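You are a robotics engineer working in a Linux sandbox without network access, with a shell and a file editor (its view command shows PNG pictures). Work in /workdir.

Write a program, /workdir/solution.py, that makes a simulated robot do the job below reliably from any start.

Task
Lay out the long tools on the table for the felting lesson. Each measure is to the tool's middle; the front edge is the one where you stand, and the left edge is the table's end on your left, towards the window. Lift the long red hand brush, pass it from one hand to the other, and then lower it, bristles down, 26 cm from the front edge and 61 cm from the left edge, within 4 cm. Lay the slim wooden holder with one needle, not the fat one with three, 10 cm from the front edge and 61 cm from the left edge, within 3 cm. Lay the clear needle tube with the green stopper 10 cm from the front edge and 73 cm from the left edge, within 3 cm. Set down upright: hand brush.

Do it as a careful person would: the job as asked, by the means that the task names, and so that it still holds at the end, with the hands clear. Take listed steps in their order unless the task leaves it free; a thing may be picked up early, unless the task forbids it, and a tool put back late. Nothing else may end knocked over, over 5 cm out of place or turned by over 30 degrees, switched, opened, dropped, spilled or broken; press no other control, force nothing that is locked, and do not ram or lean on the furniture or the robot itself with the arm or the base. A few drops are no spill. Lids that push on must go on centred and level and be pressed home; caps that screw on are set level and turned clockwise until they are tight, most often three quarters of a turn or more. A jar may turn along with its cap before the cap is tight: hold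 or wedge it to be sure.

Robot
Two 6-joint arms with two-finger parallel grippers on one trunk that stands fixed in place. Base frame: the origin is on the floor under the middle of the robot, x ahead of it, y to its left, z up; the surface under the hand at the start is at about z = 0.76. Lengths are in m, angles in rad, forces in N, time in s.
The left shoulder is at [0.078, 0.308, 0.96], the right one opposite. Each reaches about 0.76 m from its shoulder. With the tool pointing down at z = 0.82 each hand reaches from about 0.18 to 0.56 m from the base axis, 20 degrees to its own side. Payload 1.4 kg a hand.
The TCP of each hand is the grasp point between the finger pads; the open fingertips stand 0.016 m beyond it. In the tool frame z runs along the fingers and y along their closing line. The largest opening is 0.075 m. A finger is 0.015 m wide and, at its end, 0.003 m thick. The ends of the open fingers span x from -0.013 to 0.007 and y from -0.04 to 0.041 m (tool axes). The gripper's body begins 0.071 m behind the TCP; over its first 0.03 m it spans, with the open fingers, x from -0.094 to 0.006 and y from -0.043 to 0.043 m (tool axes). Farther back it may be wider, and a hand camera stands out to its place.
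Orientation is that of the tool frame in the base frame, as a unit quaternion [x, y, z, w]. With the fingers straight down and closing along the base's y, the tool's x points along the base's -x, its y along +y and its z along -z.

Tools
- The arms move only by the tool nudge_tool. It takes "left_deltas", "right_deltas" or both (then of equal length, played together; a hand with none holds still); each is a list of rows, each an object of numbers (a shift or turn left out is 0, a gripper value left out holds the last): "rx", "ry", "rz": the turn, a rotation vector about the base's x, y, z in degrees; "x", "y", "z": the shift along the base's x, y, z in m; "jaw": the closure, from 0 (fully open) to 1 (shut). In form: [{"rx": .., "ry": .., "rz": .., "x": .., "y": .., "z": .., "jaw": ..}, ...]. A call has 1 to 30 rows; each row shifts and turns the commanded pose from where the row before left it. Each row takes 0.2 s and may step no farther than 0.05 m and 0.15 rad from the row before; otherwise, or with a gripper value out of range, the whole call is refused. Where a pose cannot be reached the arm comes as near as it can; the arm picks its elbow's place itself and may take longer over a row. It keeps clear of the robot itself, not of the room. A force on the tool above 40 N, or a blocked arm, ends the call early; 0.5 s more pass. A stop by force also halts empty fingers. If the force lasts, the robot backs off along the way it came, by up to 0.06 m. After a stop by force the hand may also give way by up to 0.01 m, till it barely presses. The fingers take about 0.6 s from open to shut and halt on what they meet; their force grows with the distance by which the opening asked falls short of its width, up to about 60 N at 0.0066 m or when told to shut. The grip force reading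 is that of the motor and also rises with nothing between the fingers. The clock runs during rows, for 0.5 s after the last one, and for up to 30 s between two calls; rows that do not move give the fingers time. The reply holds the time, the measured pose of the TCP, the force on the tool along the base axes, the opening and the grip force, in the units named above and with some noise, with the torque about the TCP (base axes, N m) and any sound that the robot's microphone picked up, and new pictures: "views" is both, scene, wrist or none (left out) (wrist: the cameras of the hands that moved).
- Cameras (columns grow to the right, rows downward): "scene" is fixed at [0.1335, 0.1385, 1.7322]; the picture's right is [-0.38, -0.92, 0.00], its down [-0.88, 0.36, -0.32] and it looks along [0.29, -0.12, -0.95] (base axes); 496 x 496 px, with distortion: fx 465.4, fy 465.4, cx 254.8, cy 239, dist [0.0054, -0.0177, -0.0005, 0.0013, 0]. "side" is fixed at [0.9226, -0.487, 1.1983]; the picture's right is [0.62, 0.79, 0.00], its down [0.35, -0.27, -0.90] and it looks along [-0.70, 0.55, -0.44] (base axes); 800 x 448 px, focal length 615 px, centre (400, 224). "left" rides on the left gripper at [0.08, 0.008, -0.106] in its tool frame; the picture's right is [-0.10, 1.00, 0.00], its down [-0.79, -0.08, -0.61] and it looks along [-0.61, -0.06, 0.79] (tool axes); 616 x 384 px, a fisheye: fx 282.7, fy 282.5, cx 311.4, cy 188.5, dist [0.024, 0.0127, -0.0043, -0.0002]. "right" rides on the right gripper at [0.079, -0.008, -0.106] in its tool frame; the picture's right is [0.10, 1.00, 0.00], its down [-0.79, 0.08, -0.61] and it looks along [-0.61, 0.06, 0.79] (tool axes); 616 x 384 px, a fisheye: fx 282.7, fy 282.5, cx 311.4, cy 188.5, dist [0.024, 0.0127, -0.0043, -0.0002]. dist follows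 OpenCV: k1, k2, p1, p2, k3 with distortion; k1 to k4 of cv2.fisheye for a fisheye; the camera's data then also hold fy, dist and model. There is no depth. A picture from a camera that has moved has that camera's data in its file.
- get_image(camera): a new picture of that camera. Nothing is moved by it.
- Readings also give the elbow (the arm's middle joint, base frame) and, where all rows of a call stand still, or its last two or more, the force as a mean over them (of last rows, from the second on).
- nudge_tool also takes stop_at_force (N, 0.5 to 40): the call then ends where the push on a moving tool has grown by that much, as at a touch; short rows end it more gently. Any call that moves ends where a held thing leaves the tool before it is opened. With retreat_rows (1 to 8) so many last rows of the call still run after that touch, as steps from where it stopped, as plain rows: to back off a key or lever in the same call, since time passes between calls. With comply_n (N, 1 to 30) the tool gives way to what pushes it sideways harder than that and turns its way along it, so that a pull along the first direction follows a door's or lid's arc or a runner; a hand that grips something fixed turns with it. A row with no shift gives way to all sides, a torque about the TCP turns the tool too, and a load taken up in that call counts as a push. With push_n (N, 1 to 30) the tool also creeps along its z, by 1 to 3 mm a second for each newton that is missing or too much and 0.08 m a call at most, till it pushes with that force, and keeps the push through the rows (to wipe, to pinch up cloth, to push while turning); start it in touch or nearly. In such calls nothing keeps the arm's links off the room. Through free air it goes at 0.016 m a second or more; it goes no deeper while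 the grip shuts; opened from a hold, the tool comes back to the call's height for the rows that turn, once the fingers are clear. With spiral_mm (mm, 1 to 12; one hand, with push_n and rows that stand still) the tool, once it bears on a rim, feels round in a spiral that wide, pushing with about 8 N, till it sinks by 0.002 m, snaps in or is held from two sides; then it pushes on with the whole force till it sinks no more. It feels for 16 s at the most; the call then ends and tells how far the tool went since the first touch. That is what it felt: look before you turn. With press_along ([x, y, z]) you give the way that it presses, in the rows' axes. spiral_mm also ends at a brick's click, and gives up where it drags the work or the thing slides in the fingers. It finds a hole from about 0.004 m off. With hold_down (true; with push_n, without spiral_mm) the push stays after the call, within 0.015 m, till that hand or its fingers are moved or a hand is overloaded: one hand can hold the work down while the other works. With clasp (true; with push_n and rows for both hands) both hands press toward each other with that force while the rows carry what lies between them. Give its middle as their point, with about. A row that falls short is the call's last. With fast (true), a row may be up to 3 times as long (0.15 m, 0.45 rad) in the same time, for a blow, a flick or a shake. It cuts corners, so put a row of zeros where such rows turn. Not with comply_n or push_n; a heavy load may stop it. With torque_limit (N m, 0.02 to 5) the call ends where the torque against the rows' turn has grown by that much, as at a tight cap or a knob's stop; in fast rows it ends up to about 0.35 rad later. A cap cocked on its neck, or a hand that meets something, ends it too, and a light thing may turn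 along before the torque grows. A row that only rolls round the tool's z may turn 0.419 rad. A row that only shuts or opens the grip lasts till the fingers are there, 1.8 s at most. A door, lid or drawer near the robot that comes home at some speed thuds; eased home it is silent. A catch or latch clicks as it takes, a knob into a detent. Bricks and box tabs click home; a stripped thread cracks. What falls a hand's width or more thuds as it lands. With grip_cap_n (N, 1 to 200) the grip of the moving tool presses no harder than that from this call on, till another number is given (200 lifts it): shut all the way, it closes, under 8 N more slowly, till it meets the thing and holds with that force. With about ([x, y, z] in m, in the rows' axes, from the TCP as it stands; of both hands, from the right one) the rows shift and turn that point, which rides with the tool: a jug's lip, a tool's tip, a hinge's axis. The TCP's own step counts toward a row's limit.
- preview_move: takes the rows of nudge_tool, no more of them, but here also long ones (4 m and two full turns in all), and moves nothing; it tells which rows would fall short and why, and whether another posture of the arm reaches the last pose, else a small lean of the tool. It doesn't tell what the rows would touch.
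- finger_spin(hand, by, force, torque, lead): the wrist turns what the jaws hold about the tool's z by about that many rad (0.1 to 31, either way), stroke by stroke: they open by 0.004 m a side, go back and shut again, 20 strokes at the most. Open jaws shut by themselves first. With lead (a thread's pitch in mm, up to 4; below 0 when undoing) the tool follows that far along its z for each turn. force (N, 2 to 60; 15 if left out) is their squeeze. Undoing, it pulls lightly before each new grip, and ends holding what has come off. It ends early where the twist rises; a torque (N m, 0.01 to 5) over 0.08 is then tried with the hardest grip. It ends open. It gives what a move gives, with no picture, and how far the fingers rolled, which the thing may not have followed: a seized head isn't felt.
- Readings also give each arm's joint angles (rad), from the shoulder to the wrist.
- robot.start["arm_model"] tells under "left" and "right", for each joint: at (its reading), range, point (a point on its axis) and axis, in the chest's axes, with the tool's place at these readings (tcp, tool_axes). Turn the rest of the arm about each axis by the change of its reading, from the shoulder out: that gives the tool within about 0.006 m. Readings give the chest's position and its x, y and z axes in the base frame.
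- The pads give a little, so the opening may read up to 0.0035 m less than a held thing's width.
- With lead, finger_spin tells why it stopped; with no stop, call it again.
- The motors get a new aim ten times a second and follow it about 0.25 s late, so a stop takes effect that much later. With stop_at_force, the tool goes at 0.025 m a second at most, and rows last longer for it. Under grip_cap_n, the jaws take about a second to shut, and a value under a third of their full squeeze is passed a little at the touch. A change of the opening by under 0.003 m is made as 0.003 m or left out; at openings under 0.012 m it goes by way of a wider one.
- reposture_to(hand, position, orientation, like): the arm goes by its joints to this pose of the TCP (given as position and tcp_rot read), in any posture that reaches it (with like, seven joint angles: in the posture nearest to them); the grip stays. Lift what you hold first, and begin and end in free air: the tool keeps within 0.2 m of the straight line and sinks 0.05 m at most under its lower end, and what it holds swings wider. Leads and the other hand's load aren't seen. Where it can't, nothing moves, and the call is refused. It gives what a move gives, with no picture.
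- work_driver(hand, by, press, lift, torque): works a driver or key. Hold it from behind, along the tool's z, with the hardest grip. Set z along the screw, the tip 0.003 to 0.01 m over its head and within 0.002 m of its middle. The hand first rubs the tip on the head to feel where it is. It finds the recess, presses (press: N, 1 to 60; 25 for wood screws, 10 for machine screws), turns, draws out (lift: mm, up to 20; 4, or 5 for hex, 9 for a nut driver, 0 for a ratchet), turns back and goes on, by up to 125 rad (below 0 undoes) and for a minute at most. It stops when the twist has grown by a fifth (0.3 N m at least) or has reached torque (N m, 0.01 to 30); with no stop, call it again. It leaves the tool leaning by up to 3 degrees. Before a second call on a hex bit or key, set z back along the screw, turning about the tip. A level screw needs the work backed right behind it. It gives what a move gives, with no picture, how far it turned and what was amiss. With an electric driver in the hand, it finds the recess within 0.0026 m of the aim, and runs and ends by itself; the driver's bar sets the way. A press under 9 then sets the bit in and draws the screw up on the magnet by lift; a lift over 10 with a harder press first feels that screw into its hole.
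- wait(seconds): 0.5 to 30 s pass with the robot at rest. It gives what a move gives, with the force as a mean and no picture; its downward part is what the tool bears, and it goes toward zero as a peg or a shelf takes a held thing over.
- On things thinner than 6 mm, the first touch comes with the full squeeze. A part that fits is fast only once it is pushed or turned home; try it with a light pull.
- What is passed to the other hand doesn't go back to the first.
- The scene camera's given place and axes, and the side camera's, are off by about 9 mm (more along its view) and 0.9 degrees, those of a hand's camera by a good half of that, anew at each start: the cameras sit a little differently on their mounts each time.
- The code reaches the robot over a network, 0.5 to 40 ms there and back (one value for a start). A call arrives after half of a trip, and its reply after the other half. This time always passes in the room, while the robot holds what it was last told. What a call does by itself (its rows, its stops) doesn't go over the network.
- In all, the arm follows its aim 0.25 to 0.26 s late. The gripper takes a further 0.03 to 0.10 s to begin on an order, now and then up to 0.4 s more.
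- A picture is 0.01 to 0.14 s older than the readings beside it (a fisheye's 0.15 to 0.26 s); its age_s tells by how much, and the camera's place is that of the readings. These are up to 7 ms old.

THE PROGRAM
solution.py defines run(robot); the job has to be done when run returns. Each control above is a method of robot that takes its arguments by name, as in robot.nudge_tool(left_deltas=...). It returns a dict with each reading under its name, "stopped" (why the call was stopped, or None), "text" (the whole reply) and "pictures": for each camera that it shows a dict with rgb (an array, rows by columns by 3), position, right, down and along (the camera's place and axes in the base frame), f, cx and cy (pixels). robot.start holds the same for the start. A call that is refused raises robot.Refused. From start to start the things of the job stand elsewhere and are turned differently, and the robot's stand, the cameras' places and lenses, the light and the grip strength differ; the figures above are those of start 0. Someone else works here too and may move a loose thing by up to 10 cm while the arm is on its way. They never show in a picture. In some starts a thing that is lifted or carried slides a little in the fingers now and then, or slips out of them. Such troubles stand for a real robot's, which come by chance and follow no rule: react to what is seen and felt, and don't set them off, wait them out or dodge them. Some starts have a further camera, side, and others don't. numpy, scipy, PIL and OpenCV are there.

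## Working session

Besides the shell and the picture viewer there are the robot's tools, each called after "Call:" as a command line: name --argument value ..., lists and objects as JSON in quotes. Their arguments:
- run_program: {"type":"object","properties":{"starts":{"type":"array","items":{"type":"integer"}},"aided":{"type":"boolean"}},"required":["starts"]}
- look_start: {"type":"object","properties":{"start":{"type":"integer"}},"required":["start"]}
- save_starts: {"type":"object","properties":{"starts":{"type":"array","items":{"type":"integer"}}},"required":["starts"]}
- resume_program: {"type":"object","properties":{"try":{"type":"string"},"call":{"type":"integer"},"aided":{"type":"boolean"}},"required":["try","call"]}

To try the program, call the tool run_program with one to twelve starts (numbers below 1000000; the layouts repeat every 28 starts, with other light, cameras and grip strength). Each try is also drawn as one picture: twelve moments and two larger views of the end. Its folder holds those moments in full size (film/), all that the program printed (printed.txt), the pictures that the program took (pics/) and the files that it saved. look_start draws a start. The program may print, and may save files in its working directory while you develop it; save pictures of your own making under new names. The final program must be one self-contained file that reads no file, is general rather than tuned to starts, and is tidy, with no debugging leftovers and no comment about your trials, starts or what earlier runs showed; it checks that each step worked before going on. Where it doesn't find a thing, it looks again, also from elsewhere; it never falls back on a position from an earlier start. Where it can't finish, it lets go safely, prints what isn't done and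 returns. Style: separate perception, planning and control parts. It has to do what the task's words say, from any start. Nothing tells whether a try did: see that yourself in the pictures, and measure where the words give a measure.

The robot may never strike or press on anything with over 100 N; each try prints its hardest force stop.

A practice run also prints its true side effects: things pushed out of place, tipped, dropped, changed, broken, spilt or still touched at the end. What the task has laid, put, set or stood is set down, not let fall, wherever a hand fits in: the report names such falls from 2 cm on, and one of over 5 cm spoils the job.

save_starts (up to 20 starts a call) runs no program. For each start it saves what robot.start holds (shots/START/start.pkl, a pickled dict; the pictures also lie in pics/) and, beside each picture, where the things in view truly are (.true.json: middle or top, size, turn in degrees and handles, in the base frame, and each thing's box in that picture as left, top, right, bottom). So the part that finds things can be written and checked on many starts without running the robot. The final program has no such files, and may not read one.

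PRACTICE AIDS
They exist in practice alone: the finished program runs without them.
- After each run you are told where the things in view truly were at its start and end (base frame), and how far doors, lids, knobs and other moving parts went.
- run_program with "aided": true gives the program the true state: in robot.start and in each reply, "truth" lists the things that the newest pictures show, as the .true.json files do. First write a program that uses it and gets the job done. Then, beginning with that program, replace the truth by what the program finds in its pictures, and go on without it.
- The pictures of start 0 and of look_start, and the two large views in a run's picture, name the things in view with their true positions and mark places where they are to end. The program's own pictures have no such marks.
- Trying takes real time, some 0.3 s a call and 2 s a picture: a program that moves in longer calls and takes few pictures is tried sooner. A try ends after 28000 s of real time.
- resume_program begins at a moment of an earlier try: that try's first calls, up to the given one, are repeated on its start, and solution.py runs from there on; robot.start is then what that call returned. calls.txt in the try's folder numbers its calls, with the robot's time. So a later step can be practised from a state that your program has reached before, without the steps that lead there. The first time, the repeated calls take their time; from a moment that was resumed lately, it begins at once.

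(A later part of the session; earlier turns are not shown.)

```bash
cd /workdir; mkdir -p dev; cat > dev/summ.py <<'E'
import pickle, json, glob, os
for s in sorted(int(x) for x in os.listdir('shots')):
    d=pickle.load(open(f'shots/{s}/start.pkl','rb'))
    T={}
    for f in glob.glob(f'shots/{s}/pics/*.true.json'):
        for t in json.load(open(f))['things']: T.setdefault(t['name'],t)
    print(s, list(d['pictures']), 'L',d['left_position'],'R',d['right_position'], 'scene',d['pictures']['scene']['position'],d['pictures']['scene']['along'],d['pictures']['scene']['rgb'].shape, d['pictures']['scene']['f'])
    for n in ['craft table','hand brush','slim wooden needle holder','spare needle tube','wooden three-needle holder']:
        t=T.get(n)
        if t: print('    ',n,{k:v for k,v in t.items() if k in('top','centre','size','yaw','tilt')})
        else: print('    ',n,None)
E
python3 dev/summ.py
```

```text
0 ['scene', 'right', 'left', 'side'] L [0.2891, 0.4225, 0.9504] R [0.3069, -0.2499, 0.9858] scene [0.1335 0.1385 1.7322] [ 0.2919 -0.121  -0.9488] (496, 496, 3) 465.4
     craft table {'top': [0.78, -0.15, 0.76], 'size': [1.48, 0.94], 'yaw': -90.0}
     hand brush {'centre': [0.472, 0.147, 0.799], 'size': [0.284, 0.036, 0.078], 'yaw': -52.0, 'tilt': 0}
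     slim wooden needle holder {'centre': [0.38, -0.26, 0.766], 'size': [0.012, 0.011, 0.081], 'yaw': 0.0, 'tilt': 90}
     spare needle tube {'centre': [0.476, -0.25, 0.769], 'size': [0.019, 0.019, 0.088], 'yaw': -90.0, 'tilt': 90}
     wooden three-needle holder {'centre': [0.695, -0.249, 0.773], 'size': [0.027, 0.026, 0.027], 'yaw': -90.0, 'tilt': 90}
1 ['scene', 'right', 'left', 'side'] L [0.2931, 0.4166, 1.0067] R [0.2785, -0.1832, 1.026] scene [0.3726 0.2104 1.7483] [-0.0213 -0.2786 -0.9602] (496, 496, 3) 682.8
     craft table {'top': [0.78, -0.15, 0.76], 'size': [1.48, 0.94], 'yaw': -90.0}
     hand brush {'centre': [0.452, 0.022, 0.799], 'size': [0.284, 0.036, 0.078], 'yaw': 91.0, 'tilt': 0}
     slim wooden needle holder {'centre': [0.38, -0.26, 0.766], 'size': [0.012, 0.011, 0.081], 'yaw': 0.0, 'tilt': 90}
     spare needle tube {'centre': [0.476, -0.251, 0.769], 'size': [0.019, 0.019, 0.088], 'yaw': -90.0, 'tilt': 90}
     wooden three-needle holder None
2 ['scene', 'right', 'left', 'side'] L [0.2541, 0.0982, 1.0314] R [0.2926, -0.1568, 0.9931] scene [ 0.4861 -0.0178  1.7078] [-0.1424  0.0071 -0.9898] (496, 496, 3) 497.5
     craft table {'top': [0.83, -0.1, 0.76], 'size': [1.48, 0.94], 'yaw': -90.0}
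     hand brush {'centre': [0.566, 0.06, 0.799], 'size': [0.284, 0.036, 0.078], 'yaw': 176.0, 'tilt': 0}
     slim wooden needle holder {'centre': [0.43, -0.21, 0.766], 'size': [0.012, 0.011, 0.081], 'yaw': 0.0, 'tilt': 90}
     spare needle tube {'centre': [0.526, -0.201, 0.769], 'size': [0.019, 0.019, 0.088], 'yaw': -90.0, 'tilt': 90}
     wooden three-needle holder None
3 ['scene', 'right', 'left', 'side'] L [0.3082, 0.1293, 0.994] R [0.3016, -0.1401, 0.994] scene [ 0.9575 -0.4819  1.6585] [-0.5955  0.4335 -0.6764] (496, 496, 3) 682.8
     craft table {'top': [0.73, -0.05, 0.76], 'size': [1.48, 0.94], 'yaw': -90.0}
     hand brush {'centre': [0.372, 0.111, 0.799], 'size': [0.284, 0.036, 0.078], 'yaw': 69.0, 'tilt': 0}
     slim wooden needle holder {'centre': [0.33, -0.16, 0.766], 'size': [0.012, 0.011, 0.081], 'yaw': 0.0, 'tilt': 90}
     spare needle tube {'centre': [0.426, -0.151, 0.769], 'size': [0.019, 0.019, 0.088], 'yaw': -90.0, 'tilt': 90}
     wooden three-needle holder {'centre': [0.645, -0.149, 0.773], 'size': [0.027, 0.026, 0.027], 'yaw': -90.0, 'tilt': 90}
4 ['scene', 'right', 'left', 'side'] L [0.2733, 0.4472, 1.0173] R [0.3065, -0.1397, 0.9976] scene [0.5853 0.4822 2.053 ] [-0.17   -0.3762 -0.9108] (496, 496, 3) 682.8
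     craft table {'top': [0.83, -0.1, 0.76], 'size': [1.48, 0.94], 'yaw': -90.0}
     hand brush {'centre': [0.46, 0.14, 0.799], 'size': [0.284, 0.036, 0.078], 'yaw': 71.0, 'tilt': 0}
     slim wooden needle holder {'centre': [0.43, -0.21, 0.766], 'size': [0.012, 0.011, 0.081], 'yaw': 0.0, 'tilt': 90}
     spare needle tube {'centre': [0.526, -0.201, 0.769], 'size': [0.019, 0.019, 0.088], 'yaw': -90.0, 'tilt': 90}
     wooden three-needle holder None
5 ['scene', 'right', 'left', 'side'] L [0.266, 0.0584, 0.9949] R [0.3158, -0.2354, 0.9943] scene [ 0.5762 -0.1429  1.6511] [-0.3232  0.0872 -0.9423] (496, 496, 3) 618.9
     craft table {'top': [0.78, -0.15, 0.76], 'size': [1.48, 0.94], 'yaw': -90.0}
     hand brush {'centre': [0.383, -0.053, 0.799], 'size': [0.284, 0.036, 0.078], 'yaw': 46.0, 'tilt': 0}
     slim wooden needle holder {'centre': [0.38, -0.26, 0.766], 'size': [0.012, 0.011, 0.081], 'yaw': 0.0, 'tilt': 90}
     spare needle tube {'centre': [0.476, -0.251, 0.769], 'size': [0.019, 0.019, 0.088], 'yaw': -90.0, 'tilt': 90}
     wooden three-needle holder {'centre': [0.695, -0.249, 0.773], 'size': [0.027, 0.026, 0.027], 'yaw': -90.0, 'tilt': 90}
6 ['scene', 'right', 'left', 'side'] L [0.2611, 0.086, 0.9948] R [0.2853, -0.1729, 0.9941] scene [ 0.6359 -0.0966  1.6317] [-0.3909  0.0605 -0.9184] (496, 496, 3) 557.9
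     craft table {'top': [0.78, -0.1, 0.76], 'size': [1.48, 0.94], 'yaw': -90.0}
     hand brush {'centre': [0.467, 0.044, 0.799], 'size': [0.284, 0.036, 0.078], 'yaw': 34.0, 'tilt': 0}
     slim wooden needle holder {'centre': [0.38, -0.21, 0.766], 'size': [0.012, 0.011, 0.081], 'yaw': 0.0, 'tilt': 90}
     spare needle tube {'centre': [0.476, -0.201, 0.769], 'size': [0.019, 0.019, 0.088], 'yaw': -90.0, 'tilt': 90}
     wooden three-needle holder None
7 ['scene', 'right', 'left', 'side'] L [0.2647, 0.0709, 0.9827] R [0.3066, -0.1303, 0.9733] scene [0.6786 0.1162 2.0043] [-0.3343 -0.0541 -0.9409] (496, 496, 3) 682.8
     craft table {'top': [0.73, -0.1, 0.76], 'size': [1.48, 0.94], 'yaw': -90.0}
     hand brush {'centre': [0.405, 0.274, 0.799], 'size': [0.284, 0.036, 0.078], 'yaw': -36.0, 'tilt': 0}
     slim wooden needle holder {'centre': [0.33, -0.21, 0.766], 'size': [0.012, 0.011, 0.081], 'yaw': 0.0, 'tilt': 90}
     spare needle tube {'centre': [0.426, -0.201, 0.769], 'size': [0.019, 0.019, 0.088], 'yaw': -90.0, 'tilt': 90}
     wooden three-needle holder {'centre': [0.645, -0.199, 0.773], 'size': [0.027, 0.026, 0.027], 'yaw': -90.0, 'tilt': 90}
8 ['scene', 'right', 'left', 'side'] L [0.2734, 0.4521, 1.0003] R [0.3368, -0.2048, 0.953] scene [0.434  0.1775 1.7477] [-0.1453 -0.1902 -0.9709] (496, 496, 3) 585.9
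     craft table {'top': [0.78, -0.1, 0.76], 'size': [1.48, 0.94], 'yaw': -90.0}
     hand brush {'centre': [0.463, 0.186, 0.799], 'size': [0.284, 0.036, 0.078], 'yaw': 117.0, 'tilt': 0}
     slim wooden needle holder {'centre': [0.38, -0.21, 0.766], 'size': [0.012, 0.011, 0.081], 'yaw': 0.0, 'tilt': 90}
     spare needle tube {'centre': [0.476, -0.201, 0.769], 'size': [0.019, 0.019, 0.088], 'yaw': -90.0, 'tilt': 90}
     wooden three-needle holder {'centre': [0.695, -0.199, 0.773], 'size': [0.027, 0.026, 0.027], 'yaw': -90.0, 'tilt': 90}
9 ['scene', 'right', 'left', 'side'] L [0.2888, 0.4237, 0.9993] R [0.3371, -0.2052, 0.9531] scene [0.3524 0.1768 1.7542] [ 0.0018 -0.2008 -0.9796] (496, 496, 3) 682.8
     craft table {'top': [0.78, -0.15, 0.76], 'size': [1.48, 0.94], 'yaw': -90.0}
     hand brush {'centre': [0.518, 0.098, 0.799], 'size': [0.284, 0.036, 0.078], 'yaw': 69.0, 'tilt': 0}
     slim wooden needle holder {'centre': [0.38, -0.26, 0.766], 'size': [0.012, 0.011, 0.081], 'yaw': 0.0, 'tilt': 90}
     spare needle tube {'centre': [0.476, -0.251, 0.769], 'size': [0.019, 0.019, 0.088], 'yaw': -90.0, 'tilt': 90}
     wooden three-needle holder {'centre': [0.695, -0.249, 0.773], 'size': [0.027, 0.026, 0.027], 'yaw': -90.0, 'tilt': 90}
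10 ['scene', 'right', 'left', 'side'] L [0.2643, 0.4573, 1.013] R [0.3145, -0.1129, 0.9946] scene [ 0.5927 -0.0131  1.7142] [-0.325  -0.0144 -0.9456] (496, 496, 3) 682.3
     craft table {'top': [0.78, -0.05, 0.76], 'size': [1.48, 0.94], 'yaw': -90.0}
     hand brush {'centre': [0.392, 0.079, 0.799], 'size': [0.284, 0.036, 0.078], 'yaw': 3.0, 'tilt': 0}
     slim wooden needle holder {'centre': [0.38, -0.16, 0.766], 'size': [0.012, 0.011, 0.081], 'yaw': 0.0, 'tilt': 90}
     spare needle tube {'centre': [0.476, -0.15, 0.769], 'size': [0.019, 0.019, 0.088], 'yaw': -90.0, 'tilt': 90}
     wooden three-needle holder None
11 ['scene', 'right', 'left', 'side'] L [0.2852, 0.4317, 1.0147] R [0.3351, -0.2091, 0.992] scene [0.5644 0.0134 1.751 ] [-0.1921  0.0436 -0.9804] (496, 496, 3) 462.6
     craft table {'top': [0.83, -0.15, 0.76], 'size': [1.48, 0.94], 'yaw': -90.0}
     hand brush {'centre': [0.525, 0.206, 0.799], 'size': [0.284, 0.036, 0.078], 'yaw': -54.0, 'tilt': 0}
     slim wooden needle holder {'centre': [0.43, -0.26, 0.766], 'size': [0.012, 0.011, 0.081], 'yaw': 0.0, 'tilt': 90}
     spare needle tube {'centre': [0.526, -0.251, 0.769], 'size': [0.019, 0.019, 0.088], 'yaw': -90.0, 'tilt': 90}
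     wooden three-needle holder None
12 ['scene', 'right', 'left', 'side'] L [0.2698, 0.4507, 1.0055] R [0.3067, -0.1287, 0.9535] scene [0.5849 0.4633 2.0341] [-0.1863 -0.3404 -0.9216] (496, 496, 3) 682.8
     craft table {'top': [0.83, -0.1, 0.76], 'size': [1.48, 0.94], 'yaw': -90.0}
     hand brush {'centre': [0.451, 0.208, 0.799], 'size': [0.284, 0.036, 0.078], 'yaw': 100.0, 'tilt': 0}
     slim wooden needle holder {'centre': [0.43, -0.21, 0.766], 'size': [0.012, 0.011, 0.081], 'yaw': 0.0, 'tilt': 90}
     spare needle tube {'centre': [0.526, -0.201, 0.769], 'size': [0.019, 0.019, 0.088], 'yaw': -90.0, 'tilt': 90}
     wooden three-needle holder None
13 ['scene', 'right', 'left', 'side'] L [0.2761, 0.4493, 0.9929] R [0.2907, -0.1613, 0.9939] scene [0.4941 0.0766 1.7687] [-0.2115 -0.0956 -0.9727] (496, 496, 3) 671.1
     craft table {'top': [0.78, -0.1, 0.76], 'size': [1.48, 0.94], 'yaw': -90.0}
     hand brush {'centre': [0.459, 0.141, 0.799], 'size': [0.284, 0.036, 0.078], 'yaw': 64.0, 'tilt': 0}
     slim wooden needle holder {'centre': [0.38, -0.21, 0.766], 'size': [0.012, 0.011, 0.081], 'yaw': 0.0, 'tilt': 90}
     spare needle tube {'centre': [0.476, -0.201, 0.769], 'size': [0.019, 0.019, 0.088], 'yaw': -90.0, 'tilt': 90}
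     wooden three-needle holder None
14 ['scene', 'right', 'left', 'side'] L [0.3089, 0.5477, 0.9544] R [0.2525, -0.1008, 1.012] scene [0.6684 0.1156 1.7134] [-0.3647  0.0449 -0.93  ] (496, 496, 3) 460.1
     craft table {'top': [0.78, -0.05, 0.76], 'size': [1.48, 0.94], 'yaw': -90.0}
     hand brush {'centre': [0.473, 0.381, 0.799], 'size': [0.284, 0.036, 0.078], 'yaw': -68.0, 'tilt': 0}
     slim wooden needle holder {'centre': [0.38, -0.16, 0.766], 'size': [0.012, 0.011, 0.081], 'yaw': 0.0, 'tilt': 90}
     spare needle tube {'centre': [0.476, -0.151, 0.769], 'size': [0.019, 0.019, 0.088], 'yaw': -90.0, 'tilt': 90}
     wooden three-needle holder None
15 ['scene', 'right', 'left', 'side'] L [0.3052, 0.1328, 0.953] R [0.3085, -0.1263, 1.002] scene [ 0.1202 -0.2514  2.0475] [ 0.0913  0.2267 -0.9697] (496, 496, 3) 682.8
     craft table {'top': [0.73, -0.1, 0.76], 'size': [1.48, 0.94], 'yaw': -90.0}
     hand brush {'centre': [0.313, 0.306, 0.799], 'size': [0.284, 0.036, 0.078], 'yaw': -125.0, 'tilt': 0}
     slim wooden needle holder {'centre': [0.33, -0.21, 0.766], 'size': [0.012, 0.011, 0.081], 'yaw': 0.0, 'tilt': 90}
     spare needle tube {'centre': [0.426, -0.201, 0.769], 'size': [0.019, 0.019, 0.088], 'yaw': -90.0, 'tilt': 90}
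     wooden three-needle holder {'centre': [0.645, -0.199, 0.773], 'size': [0.027, 0.026, 0.027], 'yaw': -90.0, 'tilt': 90}
16 ['scene', 'right', 'left', 'side'] L [0.3496, 0.4928, 0.9527] R [0.3292, -0.2135, 0.9529] scene [0.1707 0.1662 1.7577] [ 0.2524 -0.0671 -0.9653] (496, 496, 3) 442.9
     craft table {'top': [0.78, -0.1, 0.76], 'size': [1.48, 0.94], 'yaw': -90.0}
     hand brush {'centre': [0.437, 0.12, 0.799], 'size': [0.284, 0.036, 0.078], 'yaw': -95.0, 'tilt': 0}
     slim wooden needle holder {'centre': [0.38, -0.21, 0.766], 'size': [0.012, 0.011, 0.081], 'yaw': 0.0, 'tilt': 90}
     spare needle tube {'centre': [0.476, -0.201, 0.769], 'size': [0.019, 0.019, 0.088], 'yaw': -90.0, 'tilt': 90}
     wooden three-needle holder {'centre': [0.695, -0.199, 0.773], 'size': [0.027, 0.026, 0.027], 'yaw': -90.0, 'tilt': 90}
17 ['scene', 'right', 'left', 'side'] L [0.3592, 0.474, 0.9546] R [0.3116, -0.2413, 1.0207] scene [0.5108 0.284  1.751 ] [-0.1499 -0.2848 -0.9468] (496, 496, 3) 513.7
     craft table {'top': [0.78, -0.15, 0.76], 'size': [1.48, 0.94], 'yaw': -90.0}
     hand brush {'centre': [0.535, 0.203, 0.799], 'size': [0.284, 0.036, 0.078], 'yaw': -100.0, 'tilt': 0}
     slim wooden needle holder {'centre': [0.38, -0.26, 0.766], 'size': [0.012, 0.011, 0.081], 'yaw': 0.0, 'tilt': 90}
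     spare needle tube {'centre': [0.476, -0.251, 0.769], 'size': [0.019, 0.019, 0.088], 'yaw': -90.0, 'tilt': 90}
     wooden three-needle holder None
18 ['scene', 'right', 'left', 'side'] L [0.2786, 0.4417, 1.0183] R [0.2847, -0.1748, 0.9942] scene [0.5498 0.3771 1.7106] [-0.2079 -0.4531 -0.8669] (496, 496, 3) 682.8
     craft table {'top': [0.83, -0.1, 0.76], 'size': [1.48, 0.94], 'yaw': -90.0}
     hand brush {'centre': [0.501, 0.101, 0.799], 'size': [0.284, 0.036, 0.078], 'yaw': -155.0, 'tilt': 0}
     slim wooden needle holder {'centre': [0.43, -0.21, 0.766], 'size': [0.012, 0.011, 0.081], 'yaw': 0.0, 'tilt': 90}
     spare needle tube {'centre': [0.526, -0.201, 0.769], 'size': [0.019, 0.019, 0.088], 'yaw': -90.0, 'tilt': 90}
     wooden three-needle holder None
19 ['scene', 'right', 'left', 'side'] L [0.2786, 0.4381, 0.9919] R [0.3027, -0.137, 0.9938] scene [0.5354 0.0955 1.756 ] [-0.2498 -0.1492 -0.9567] (496, 496, 3) 682.8
     craft table {'top': [0.78, -0.1, 0.76], 'size': [1.48, 0.94], 'yaw': -90.0}
     hand brush {'centre': [0.439, 0.107, 0.799], 'size': [0.284, 0.036, 0.078], 'yaw': -68.0, 'tilt': 0}
     slim wooden needle holder {'centre': [0.38, -0.21, 0.766], 'size': [0.012, 0.011, 0.081], 'yaw': 0.0, 'tilt': 90}
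     spare needle tube {'centre': [0.476, -0.201, 0.769], 'size': [0.019, 0.019, 0.088], 'yaw': -90.0, 'tilt': 90}
     wooden three-needle holder None
20 ['scene', 'right', 'left', 'side'] L [0.2727, 0.4532, 0.9516] R [0.3034, -0.1373, 1.0178] scene [0.4845 0.1555 1.7415] [-0.2064 -0.1442 -0.9678] (496, 496, 3) 577.2
     craft table {'top': [0.78, -0.1, 0.76], 'size': [1.48, 0.94], 'yaw': -90.0}
     hand brush {'centre': [0.397, 0.231, 0.799], 'size': [0.284, 0.036, 0.078], 'yaw': -4.0, 'tilt': 0}
     slim wooden needle holder {'centre': [0.38, -0.21, 0.766], 'size': [0.012, 0.011, 0.081], 'yaw': 0.0, 'tilt': 90}
     spare needle tube {'centre': [0.476, -0.201, 0.769], 'size': [0.019, 0.019, 0.088], 'yaw': -90.0, 'tilt': 90}
     wooden three-needle holder None
21 ['scene', 'right', 'left', 'side'] L [0.2871, 0.4263, 0.9527] R [0.2879, -0.1664, 1.0119] scene [4.9550e-01 7.0000e-04 1.7483e+00] [-0.1492  0.0367 -0.9881] (496, 496, 3) 478.5
     craft table {'top': [0.78, -0.15, 0.76], 'size': [1.48, 0.94], 'yaw': -90.0}
     hand brush {'centre': [0.522, 0.128, 0.799], 'size': [0.284, 0.036, 0.078], 'yaw': 129.0, 'tilt': 0}
     slim wooden needle holder {'centre': [0.38, -0.26, 0.766], 'size': [0.012, 0.011, 0.081], 'yaw': 0.0, 'tilt': 90}
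     spare needle tube {'centre': [0.476, -0.251, 0.769], 'size': [0.019, 0.019, 0.088], 'yaw': -90.0, 'tilt': 90}
     wooden three-needle holder None
22 ['scene', 'right', 'left', 'side'] L [0.2922, 0.4154, 0.9499] R [0.3158, -0.2358, 0.9797] scene [0.382  0.1862 1.7485] [-0.0335 -0.2372 -0.9709] (496, 496, 3) 682.8
     craft table {'top': [0.78, -0.15, 0.76], 'size': [1.48, 0.94], 'yaw': -90.0}
     hand brush {'centre': [0.501, 0.068, 0.799], 'size': [0.284, 0.036, 0.078], 'yaw': -112.0, 'tilt': 0}
     slim wooden needle holder {'centre': [0.38, -0.26, 0.766], 'size': [0.012, 0.011, 0.081], 'yaw': 0.0, 'tilt': 90}
     spare needle tube {'centre': [0.476, -0.251, 0.769], 'size': [0.019, 0.019, 0.088], 'yaw': -90.0, 'tilt': 90}
     wooden three-needle holder None
23 ['scene', 'right', 'left', 'side'] L [0.2751, 0.4476, 0.9522] R [0.3442, -0.193, 0.9533] scene [0.2423 0.2483 1.7249] [ 0.0974 -0.2648 -0.9594] (496, 496, 3) 609.1
     craft table {'top': [0.78, -0.1, 0.76], 'size': [1.48, 0.94], 'yaw': -90.0}
     hand brush {'centre': [0.482, 0.156, 0.799], 'size': [0.284, 0.036, 0.078], 'yaw': 37.0, 'tilt': 0}
     slim wooden needle holder {'centre': [0.38, -0.21, 0.766], 'size': [0.012, 0.011, 0.081], 'yaw': 0.0, 'tilt': 90}
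     spare needle tube {'centre': [0.476, -0.201, 0.769], 'size': [0.019, 0.019, 0.088], 'yaw': -90.0, 'tilt': 90}
     wooden three-needle holder {'centre': [0.695, -0.199, 0.773], 'size': [0.027, 0.026, 0.027], 'yaw': -90.0, 'tilt': 90}
24 ['scene', 'right', 'left', 'side'] L [0.2788, 0.4406, 1.0179] R [0.3261, -0.2213, 0.994] scene [0.5623 0.2467 1.7366] [-0.282  -0.3102 -0.9079] (496, 496, 3) 682.8
     craft table {'top': [0.78, -0.1, 0.76], 'size': [1.48, 0.94], 'yaw': -90.0}
     hand brush {'centre': [0.444, 0.082, 0.799], 'size': [0.284, 0.036, 0.078], 'yaw': 146.0, 'tilt': 0}
     slim wooden needle holder {'centre': [0.38, -0.21, 0.766], 'size': [0.012, 0.011, 0.081], 'yaw': 0.0, 'tilt': 90}
     spare needle tube {'centre': [0.476, -0.201, 0.769], 'size': [0.019, 0.019, 0.088], 'yaw': -90.0, 'tilt': 90}
     wooden three-needle holder {'centre': [0.695, -0.199, 0.773], 'size': [0.027, 0.026, 0.027], 'yaw': -90.0, 'tilt': 90}
25 ['scene', 'right', 'left', 'side'] L [0.2763, 0.4427, 1.0151] R [0.3052, -0.1346, 0.9929] scene [0.5528 0.1319 1.7265] [-0.2567 -0.1857 -0.9485] (496, 496, 3) 629.7
     craft table {'top': [0.78, -0.1, 0.76], 'size': [1.48, 0.94], 'yaw': -90.0}
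     hand brush {'centre': [0.501, 0.093, 0.799], 'size': [0.284, 0.036, 0.078], 'yaw': 98.0, 'tilt': 0}
     slim wooden needle holder {'centre': [0.38, -0.21, 0.766], 'size': [0.012, 0.011, 0.081], 'yaw': 0.0, 'tilt': 90}
     spare needle tube {'centre': [0.476, -0.201, 0.769], 'size': [0.019, 0.019, 0.088], 'yaw': -90.0, 'tilt': 90}
     wooden three-needle holder None
26 ['scene', 'right', 'left', 'side'] L [0.2907, 0.4247, 0.9516] R [0.3141, -0.2372, 0.9528] scene [0.1464 0.3147 1.7075] [ 0.179  -0.3975 -0.9   ] (496, 496, 3) 615.6
     craft table {'top': [0.73, -0.15, 0.76], 'size': [1.48, 0.94], 'yaw': -90.0}
     hand brush {'centre': [0.449, 0.136, 0.799], 'size': [0.284, 0.036, 0.078], 'yaw': 64.0, 'tilt': 0}
     slim wooden needle holder {'centre': [0.33, -0.26, 0.766], 'size': [0.012, 0.011, 0.081], 'yaw': 0.0, 'tilt': 90}
     spare needle tube {'centre': [0.426, -0.251, 0.769], 'size': [0.019, 0.019, 0.088], 'yaw': -90.0, 'tilt': 90}
     wooden three-needle holder {'centre': [0.645, -0.249, 0.773], 'size': [0.027, 0.026, 0.027], 'yaw': -90.0, 'tilt': 90}
27 ['scene', 'right', 'left', 'side'] L [0.2776, 0.44, 0.9826] R [0.2947, -0.1566, 1.0124] scene [0.6143 0.1936 1.7184] [-0.3025 -0.2413 -0.9221] (496, 496, 3) 674.5
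     craft table {'top': [0.83, -0.1, 0.76], 'size': [1.48, 0.94], 'yaw': -90.0}
     hand brush {'centre': [0.382, 0.123, 0.799], 'size': [0.284, 0.036, 0.078], 'yaw': -87.0, 'tilt': 0}
     slim wooden needle holder {'centre': [0.43, -0.21, 0.766], 'size': [0.012, 0.011, 0.081], 'yaw': 0.0, 'tilt': 90}
     spare needle tube {'centre': [0.526, -0.201, 0.769], 'size': [0.019, 0.019, 0.088], 'yaw': -90.0, 'tilt': 90}
     wooden three-needle holder None
28 ['scene', 'right', 'left', 'side'] L [0.2891, 0.4225, 0.9751] R [0.3332, -0.2128, 0.9533] scene [0.3432 0.3234 1.7241] [ 0.0137 -0.3401 -0.9403] (496, 496, 3) 682.8
     craft table {'top': [0.78, -0.15, 0.76], 'size': [1.48, 0.94], 'yaw': -90.0}
     hand brush {'centre': [0.472, 0.147, 0.799], 'size': [0.284, 0.036, 0.078], 'yaw': -52.0, 'tilt': 0}
     slim wooden needle holder {'centre': [0.38, -0.26, 0.766], 'size': [0.012, 0.011, 0.081], 'yaw': 0.0, 'tilt': 90}
     spare needle tube {'centre': [0.476, -0.251, 0.769], 'size': [0.019, 0.019, 0.088], 'yaw': -90.0, 'tilt': 90}
     wooden three-needle holder {'centre': [0.695, -0.249, 0.773], 'size': [0.027, 0.026, 0.027], 'yaw': -90.0, 'tilt': 90}
29 ['scene', 'right', 'left', 'side'] L [0.2915, 0.416, 0.9514] R [0.3053, -0.2493, 0.9528] scene [0.2242 0.1142 1.7516] [ 0.1142 -0.1017 -0.9882] (496, 496, 3) 527.5
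     craft table {'top': [0.78, -0.15, 0.76], 'size': [1.48, 0.94], 'yaw': -90.0}
     hand brush {'centre': [0.452, 0.022, 0.799], 'size': [0.284, 0.036, 0.078], 'yaw': 91.0, 'tilt': 0}
     slim wooden needle holder {'centre': [0.38, -0.26, 0.766], 'size': [0.012, 0.011, 0.081], 'yaw': 0.0, 'tilt': 90}
     spare needle tube {'centre': [0.476, -0.251, 0.769], 'size': [0.019, 0.019, 0.088], 'yaw': -90.0, 'tilt': 90}
     wooden three-needle holder None
30 ['scene', 'right', 'left', 'side'] L [0.2789, 0.4406, 0.9917] R [0.2769, -0.1856, 1.0243] scene [ 0.4205 -0.002   1.7659] [-0.0657  0.1137 -0.9913] (496, 496, 3) 493.3
     craft table {'top': [0.83, -0.1, 0.76], 'size': [1.48, 0.94], 'yaw': -90.0}
     hand brush {'centre': [0.566, 0.06, 0.799], 'size': [0.284, 0.036, 0.078], 'yaw': 176.0, 'tilt': 0}
     slim wooden needle holder {'centre': [0.43, -0.21, 0.766], 'size': [0.012, 0.011, 0.081], 'yaw': 0.0, 'tilt': 90}
     spare needle tube {'centre': [0.526, -0.201, 0.769], 'size': [0.019, 0.019, 0.088], 'yaw': -90.0, 'tilt': 90}
     wooden three-needle holder None
31 ['scene', 'right', 'left', 'side'] L [0.3011, 0.1417, 0.9941] R [0.303, -0.1376, 0.9942] scene [ 0.6808 -0.1481  1.9606] [-0.3631  0.1343 -0.922 ] (496, 496, 3) 682.8
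     craft table {'top': [0.73, -0.05, 0.76], 'size': [1.48, 0.94], 'yaw': -90.0}
     hand brush {'centre': [0.372, 0.111, 0.799], 'size': [0.284, 0.036, 0.078], 'yaw': 69.0, 'tilt': 0}
     slim wooden needle holder {'centre': [0.33, -0.16, 0.766], 'size': [0.012, 0.011, 0.081], 'yaw': 0.0, 'tilt': 90}
     spare needle tube {'centre': [0.426, -0.151, 0.769], 'size': [0.019, 0.019, 0.088], 'yaw': -90.0, 'tilt': 90}
     wooden three-needle holder {'centre': [0.645, -0.149, 0.773], 'size': [0.027, 0.026, 0.027], 'yaw': -90.0, 'tilt': 90}
32 ['scene', 'right', 'left', 'side'] L [0.2728, 0.4465, 0.9921] R [0.2888, -0.1665, 0.994] scene [0.5664 0.1367 1.7639] [-0.2513 -0.1603 -0.9545] (496, 496, 3) 672.3
     craft table {'top': [0.83, -0.1, 0.76], 'size': [1.48, 0.94], 'yaw': -90.0}
     hand brush {'centre': [0.46, 0.14, 0.799], 'size': [0.284, 0.036, 0.078], 'yaw': 71.0, 'tilt': 0}
     slim wooden needle holder {'centre': [0.43, -0.21, 0.766], 'size': [0.012, 0.011, 0.081], 'yaw': 0.0, 'tilt': 90}
     spare needle tube {'centre': [0.526, -0.201, 0.769], 'size': [0.019, 0.019, 0.088], 'yaw': -90.0, 'tilt': 90}
     wooden three-needle holder None
33 ['scene', 'right', 'left', 'side'] L [0.2653, 0.0671, 0.9944] R [0.2768, -0.1884, 1.0225] scene [ 0.5886 -0.2843  1.6262] [-0.2719  0.3204 -0.9074] (496, 496, 3) 529.5
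     craft table {'top': [0.78, -0.15, 0.76], 'size': [1.48, 0.94], 'yaw': -90.0}
     hand brush {'centre': [0.383, -0.053, 0.799], 'size': [0.284, 0.036, 0.078], 'yaw': 46.0, 'tilt': 0}
     slim wooden needle holder {'centre': [0.38, -0.26, 0.766], 'size': [0.012, 0.011, 0.081], 'yaw': 0.0, 'tilt': 90}
     spare needle tube {'centre': [0.476, -0.251, 0.769], 'size': [0.019, 0.019, 0.088], 'yaw': -90.0, 'tilt': 90}
     wooden three-needle holder None
34 ['scene', 'right', 'left', 'side'] L [0.3144, 0.1187, 0.9945] R [0.2729, -0.1922, 1.0251] scene [ 0.486  -0.1754  1.665 ] [-0.2017  0.2022 -0.9584] (496, 496, 3) 557.6
     craft table {'top': [0.78, -0.1, 0.76], 'size': [1.48, 0.94], 'yaw': -90.0}
     hand brush {'centre': [0.467, 0.044, 0.799], 'size': [0.284, 0.036, 0.078], 'yaw': 34.0, 'tilt': 0}
     slim wooden needle holder {'centre': [0.38, -0.21, 0.766], 'size': [0.012, 0.011, 0.081], 'yaw': 0.0, 'tilt': 90}
     spare needle tube {'centre': [0.476, -0.201, 0.769], 'size': [0.019, 0.019, 0.088], 'yaw': -90.0, 'tilt': 90}
     wooden three-needle holder None
35 ['scene', 'right', 'left', 'side'] L [0.2724, 0.4547, 0.9523] R [0.3756, -0.2047, 0.9532] scene [0.3756 0.1635 1.7491] [-0.1212 -0.1623 -0.9793] (496, 496, 3) 540.8
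     craft table {'top': [0.73, -0.1, 0.76], 'size': [1.48, 0.94], 'yaw': -90.0}
     hand brush {'centre': [0.405, 0.274, 0.799], 'size': [0.284, 0.036, 0.078], 'yaw': -36.0, 'tilt': 0}
     slim wooden needle holder {'centre': [0.33, -0.21, 0.766], 'size': [0.012, 0.011, 0.081], 'yaw': 0.0, 'tilt': 90}
     spare needle tube {'centre': [0.426, -0.201, 0.769], 'size': [0.019, 0.019, 0.088], 'yaw': -90.0, 'tilt': 90}
     wooden three-needle holder {'centre': [0.645, -0.199, 0.773], 'size': [0.027, 0.026, 0.027], 'yaw': -90.0, 'tilt': 90}
36 ['scene', 'right', 'left', 'side'] L [0.2733, 0.4522, 0.9513] R [0.2971, -0.1501, 1.0106] scene [0.4931 0.1225 1.7421] [-0.2372 -0.1308 -0.9626] (496, 496, 3) 620.2
     craft table {'top': [0.78, -0.1, 0.76], 'size': [1.48, 0.94], 'yaw': -90.0}
     hand brush {'centre': [0.463, 0.186, 0.799], 'size': [0.284, 0.036, 0.078], 'yaw': 117.0, 'tilt': 0}
     slim wooden needle holder {'centre': [0.38, -0.21, 0.766], 'size': [0.012, 0.011, 0.081], 'yaw': 0.0, 'tilt': 90}
     spare needle tube {'centre': [0.476, -0.201, 0.769], 'size': [0.019, 0.019, 0.088], 'yaw': -90.0, 'tilt': 90}
     wooden three-needle holder None
37 ['scene', 'right', 'left', 'side'] L [0.2892, 0.4242, 1.0085] R [0.3408, -0.2483, 0.9532] scene [0.0535 0.1429 1.6971] [ 0.4092 -0.0926 -0.9077] (496, 496, 3) 437.6
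     craft table {'top': [0.78, -0.15, 0.76], 'size': [1.48, 0.94], 'yaw': -90.0}
     hand brush {'centre': [0.518, 0.098, 0.799], 'size': [0.284, 0.036, 0.078], 'yaw': 69.0, 'tilt': 0}
     slim wooden needle holder {'centre': [0.38, -0.26, 0.766], 'size': [0.012, 0.011, 0.081], 'yaw': 0.0, 'tilt': 90}
     spare needle tube {'centre': [0.476, -0.251, 0.769], 'size': [0.019, 0.019, 0.088], 'yaw': -90.0, 'tilt': 90}
     wooden three-needle holder {'centre': [0.695, -0.249, 0.773], 'size': [0.027, 0.026, 0.027], 'yaw': -90.0, 'tilt': 90}
38 ['scene', 'right', 'left', 'side'] L [0.3003, 0.1443, 0.9947] R [0.3047, -0.1369, 0.9947] scene [ 0.56   -0.166   1.6209] [-0.247   0.2849 -0.9262] (496, 496, 3) 548.2
     craft table {'top': [0.78, -0.05, 0.76], 'size': [1.48, 0.94], 'yaw': -90.0}
     hand brush {'centre': [0.392, 0.079, 0.799], 'size': [0.284, 0.036, 0.078], 'yaw': 3.0, 'tilt': 0}
     slim wooden needle holder {'centre': [0.38, -0.16, 0.766], 'size': [0.012, 0.011, 0.081], 'yaw': 0.0, 'tilt': 90}
     spare needle tube {'centre': [0.476, -0.151, 0.769], 'size': [0.019, 0.019, 0.088], 'yaw': -90.0, 'tilt': 90}
     wooden three-needle holder {'centre': [0.695, -0.149, 0.773], 'size': [0.027, 0.026, 0.027], 'yaw': -90.0, 'tilt': 90}
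39 ['scene', 'right', 'left', 'side'] L [0.3557, 0.4804, 0.9519] R [0.3551, -0.1725, 0.9538] scene [0.6954 0.2209 1.73  ] [-0.3522 -0.2661 -0.8973] (496, 496, 3) 654.0
     craft table {'top': [0.83, -0.15, 0.76], 'size': [1.48, 0.94], 'yaw': -90.0}
     hand brush {'centre': [0.525, 0.206, 0.799], 'size': [0.284, 0.036, 0.078], 'yaw': -54.0, 'tilt': 0}
     slim wooden needle holder {'centre': [0.43, -0.26, 0.766], 'size': [0.012, 0.011, 0.081], 'yaw': 0.0, 'tilt': 90}
     spare needle tube {'centre': [0.526, -0.251, 0.769], 'size': [0.019, 0.019, 0.088], 'yaw': -90.0, 'tilt': 90}
     wooden three-needle holder None
```

```bash
cd /workdir; cat > dev/mont.py <<'E'
import pickle, sys, cv2, numpy as np
def mont(imgs, cols, labels=None):
    h=max(i.shape[0] for i in imgs); w=max(i.shape[1] for i in imgs)
    rows=(len(imgs)+cols-1)//cols
    M=np.zeros((rows*h,cols*w,3),np.uint8)
    for k,i in enumerate(imgs):
        i=i.copy()
        if labels: cv2.putText(i,str(labels[k]),(5,20),0,0.7,(255,255,0),2)
        M[(k//cols)*h:(k//cols)*h+i.shape[0],(k%cols)*w:(k%cols)*w+i.shape[1]]=i
    return M
def save(p,M): cv2.imwrite(p,M[...,::-1])
if __name__=='__main__':
    cam=sys.argv[1]; cols=int(sys.argv[2]); ss=sys.argv[4:]
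    save(sys.argv[3],mont([pickle.load(open(f'shots/{s}/start.pkl','rb'))['pictures'][cam]['rgb'] for s in ss],cols,ss))
E
python3 dev/mont.py scene 4 dev/m1.png 0 1 2 3 4 5 6 7 8 9 10 11; python3 dev/mont.py scene 4 dev/m2.png 12 13 14 15 16 17 18 19 20 21 22 23 24 25 26 27
```

```text
(no output)
```

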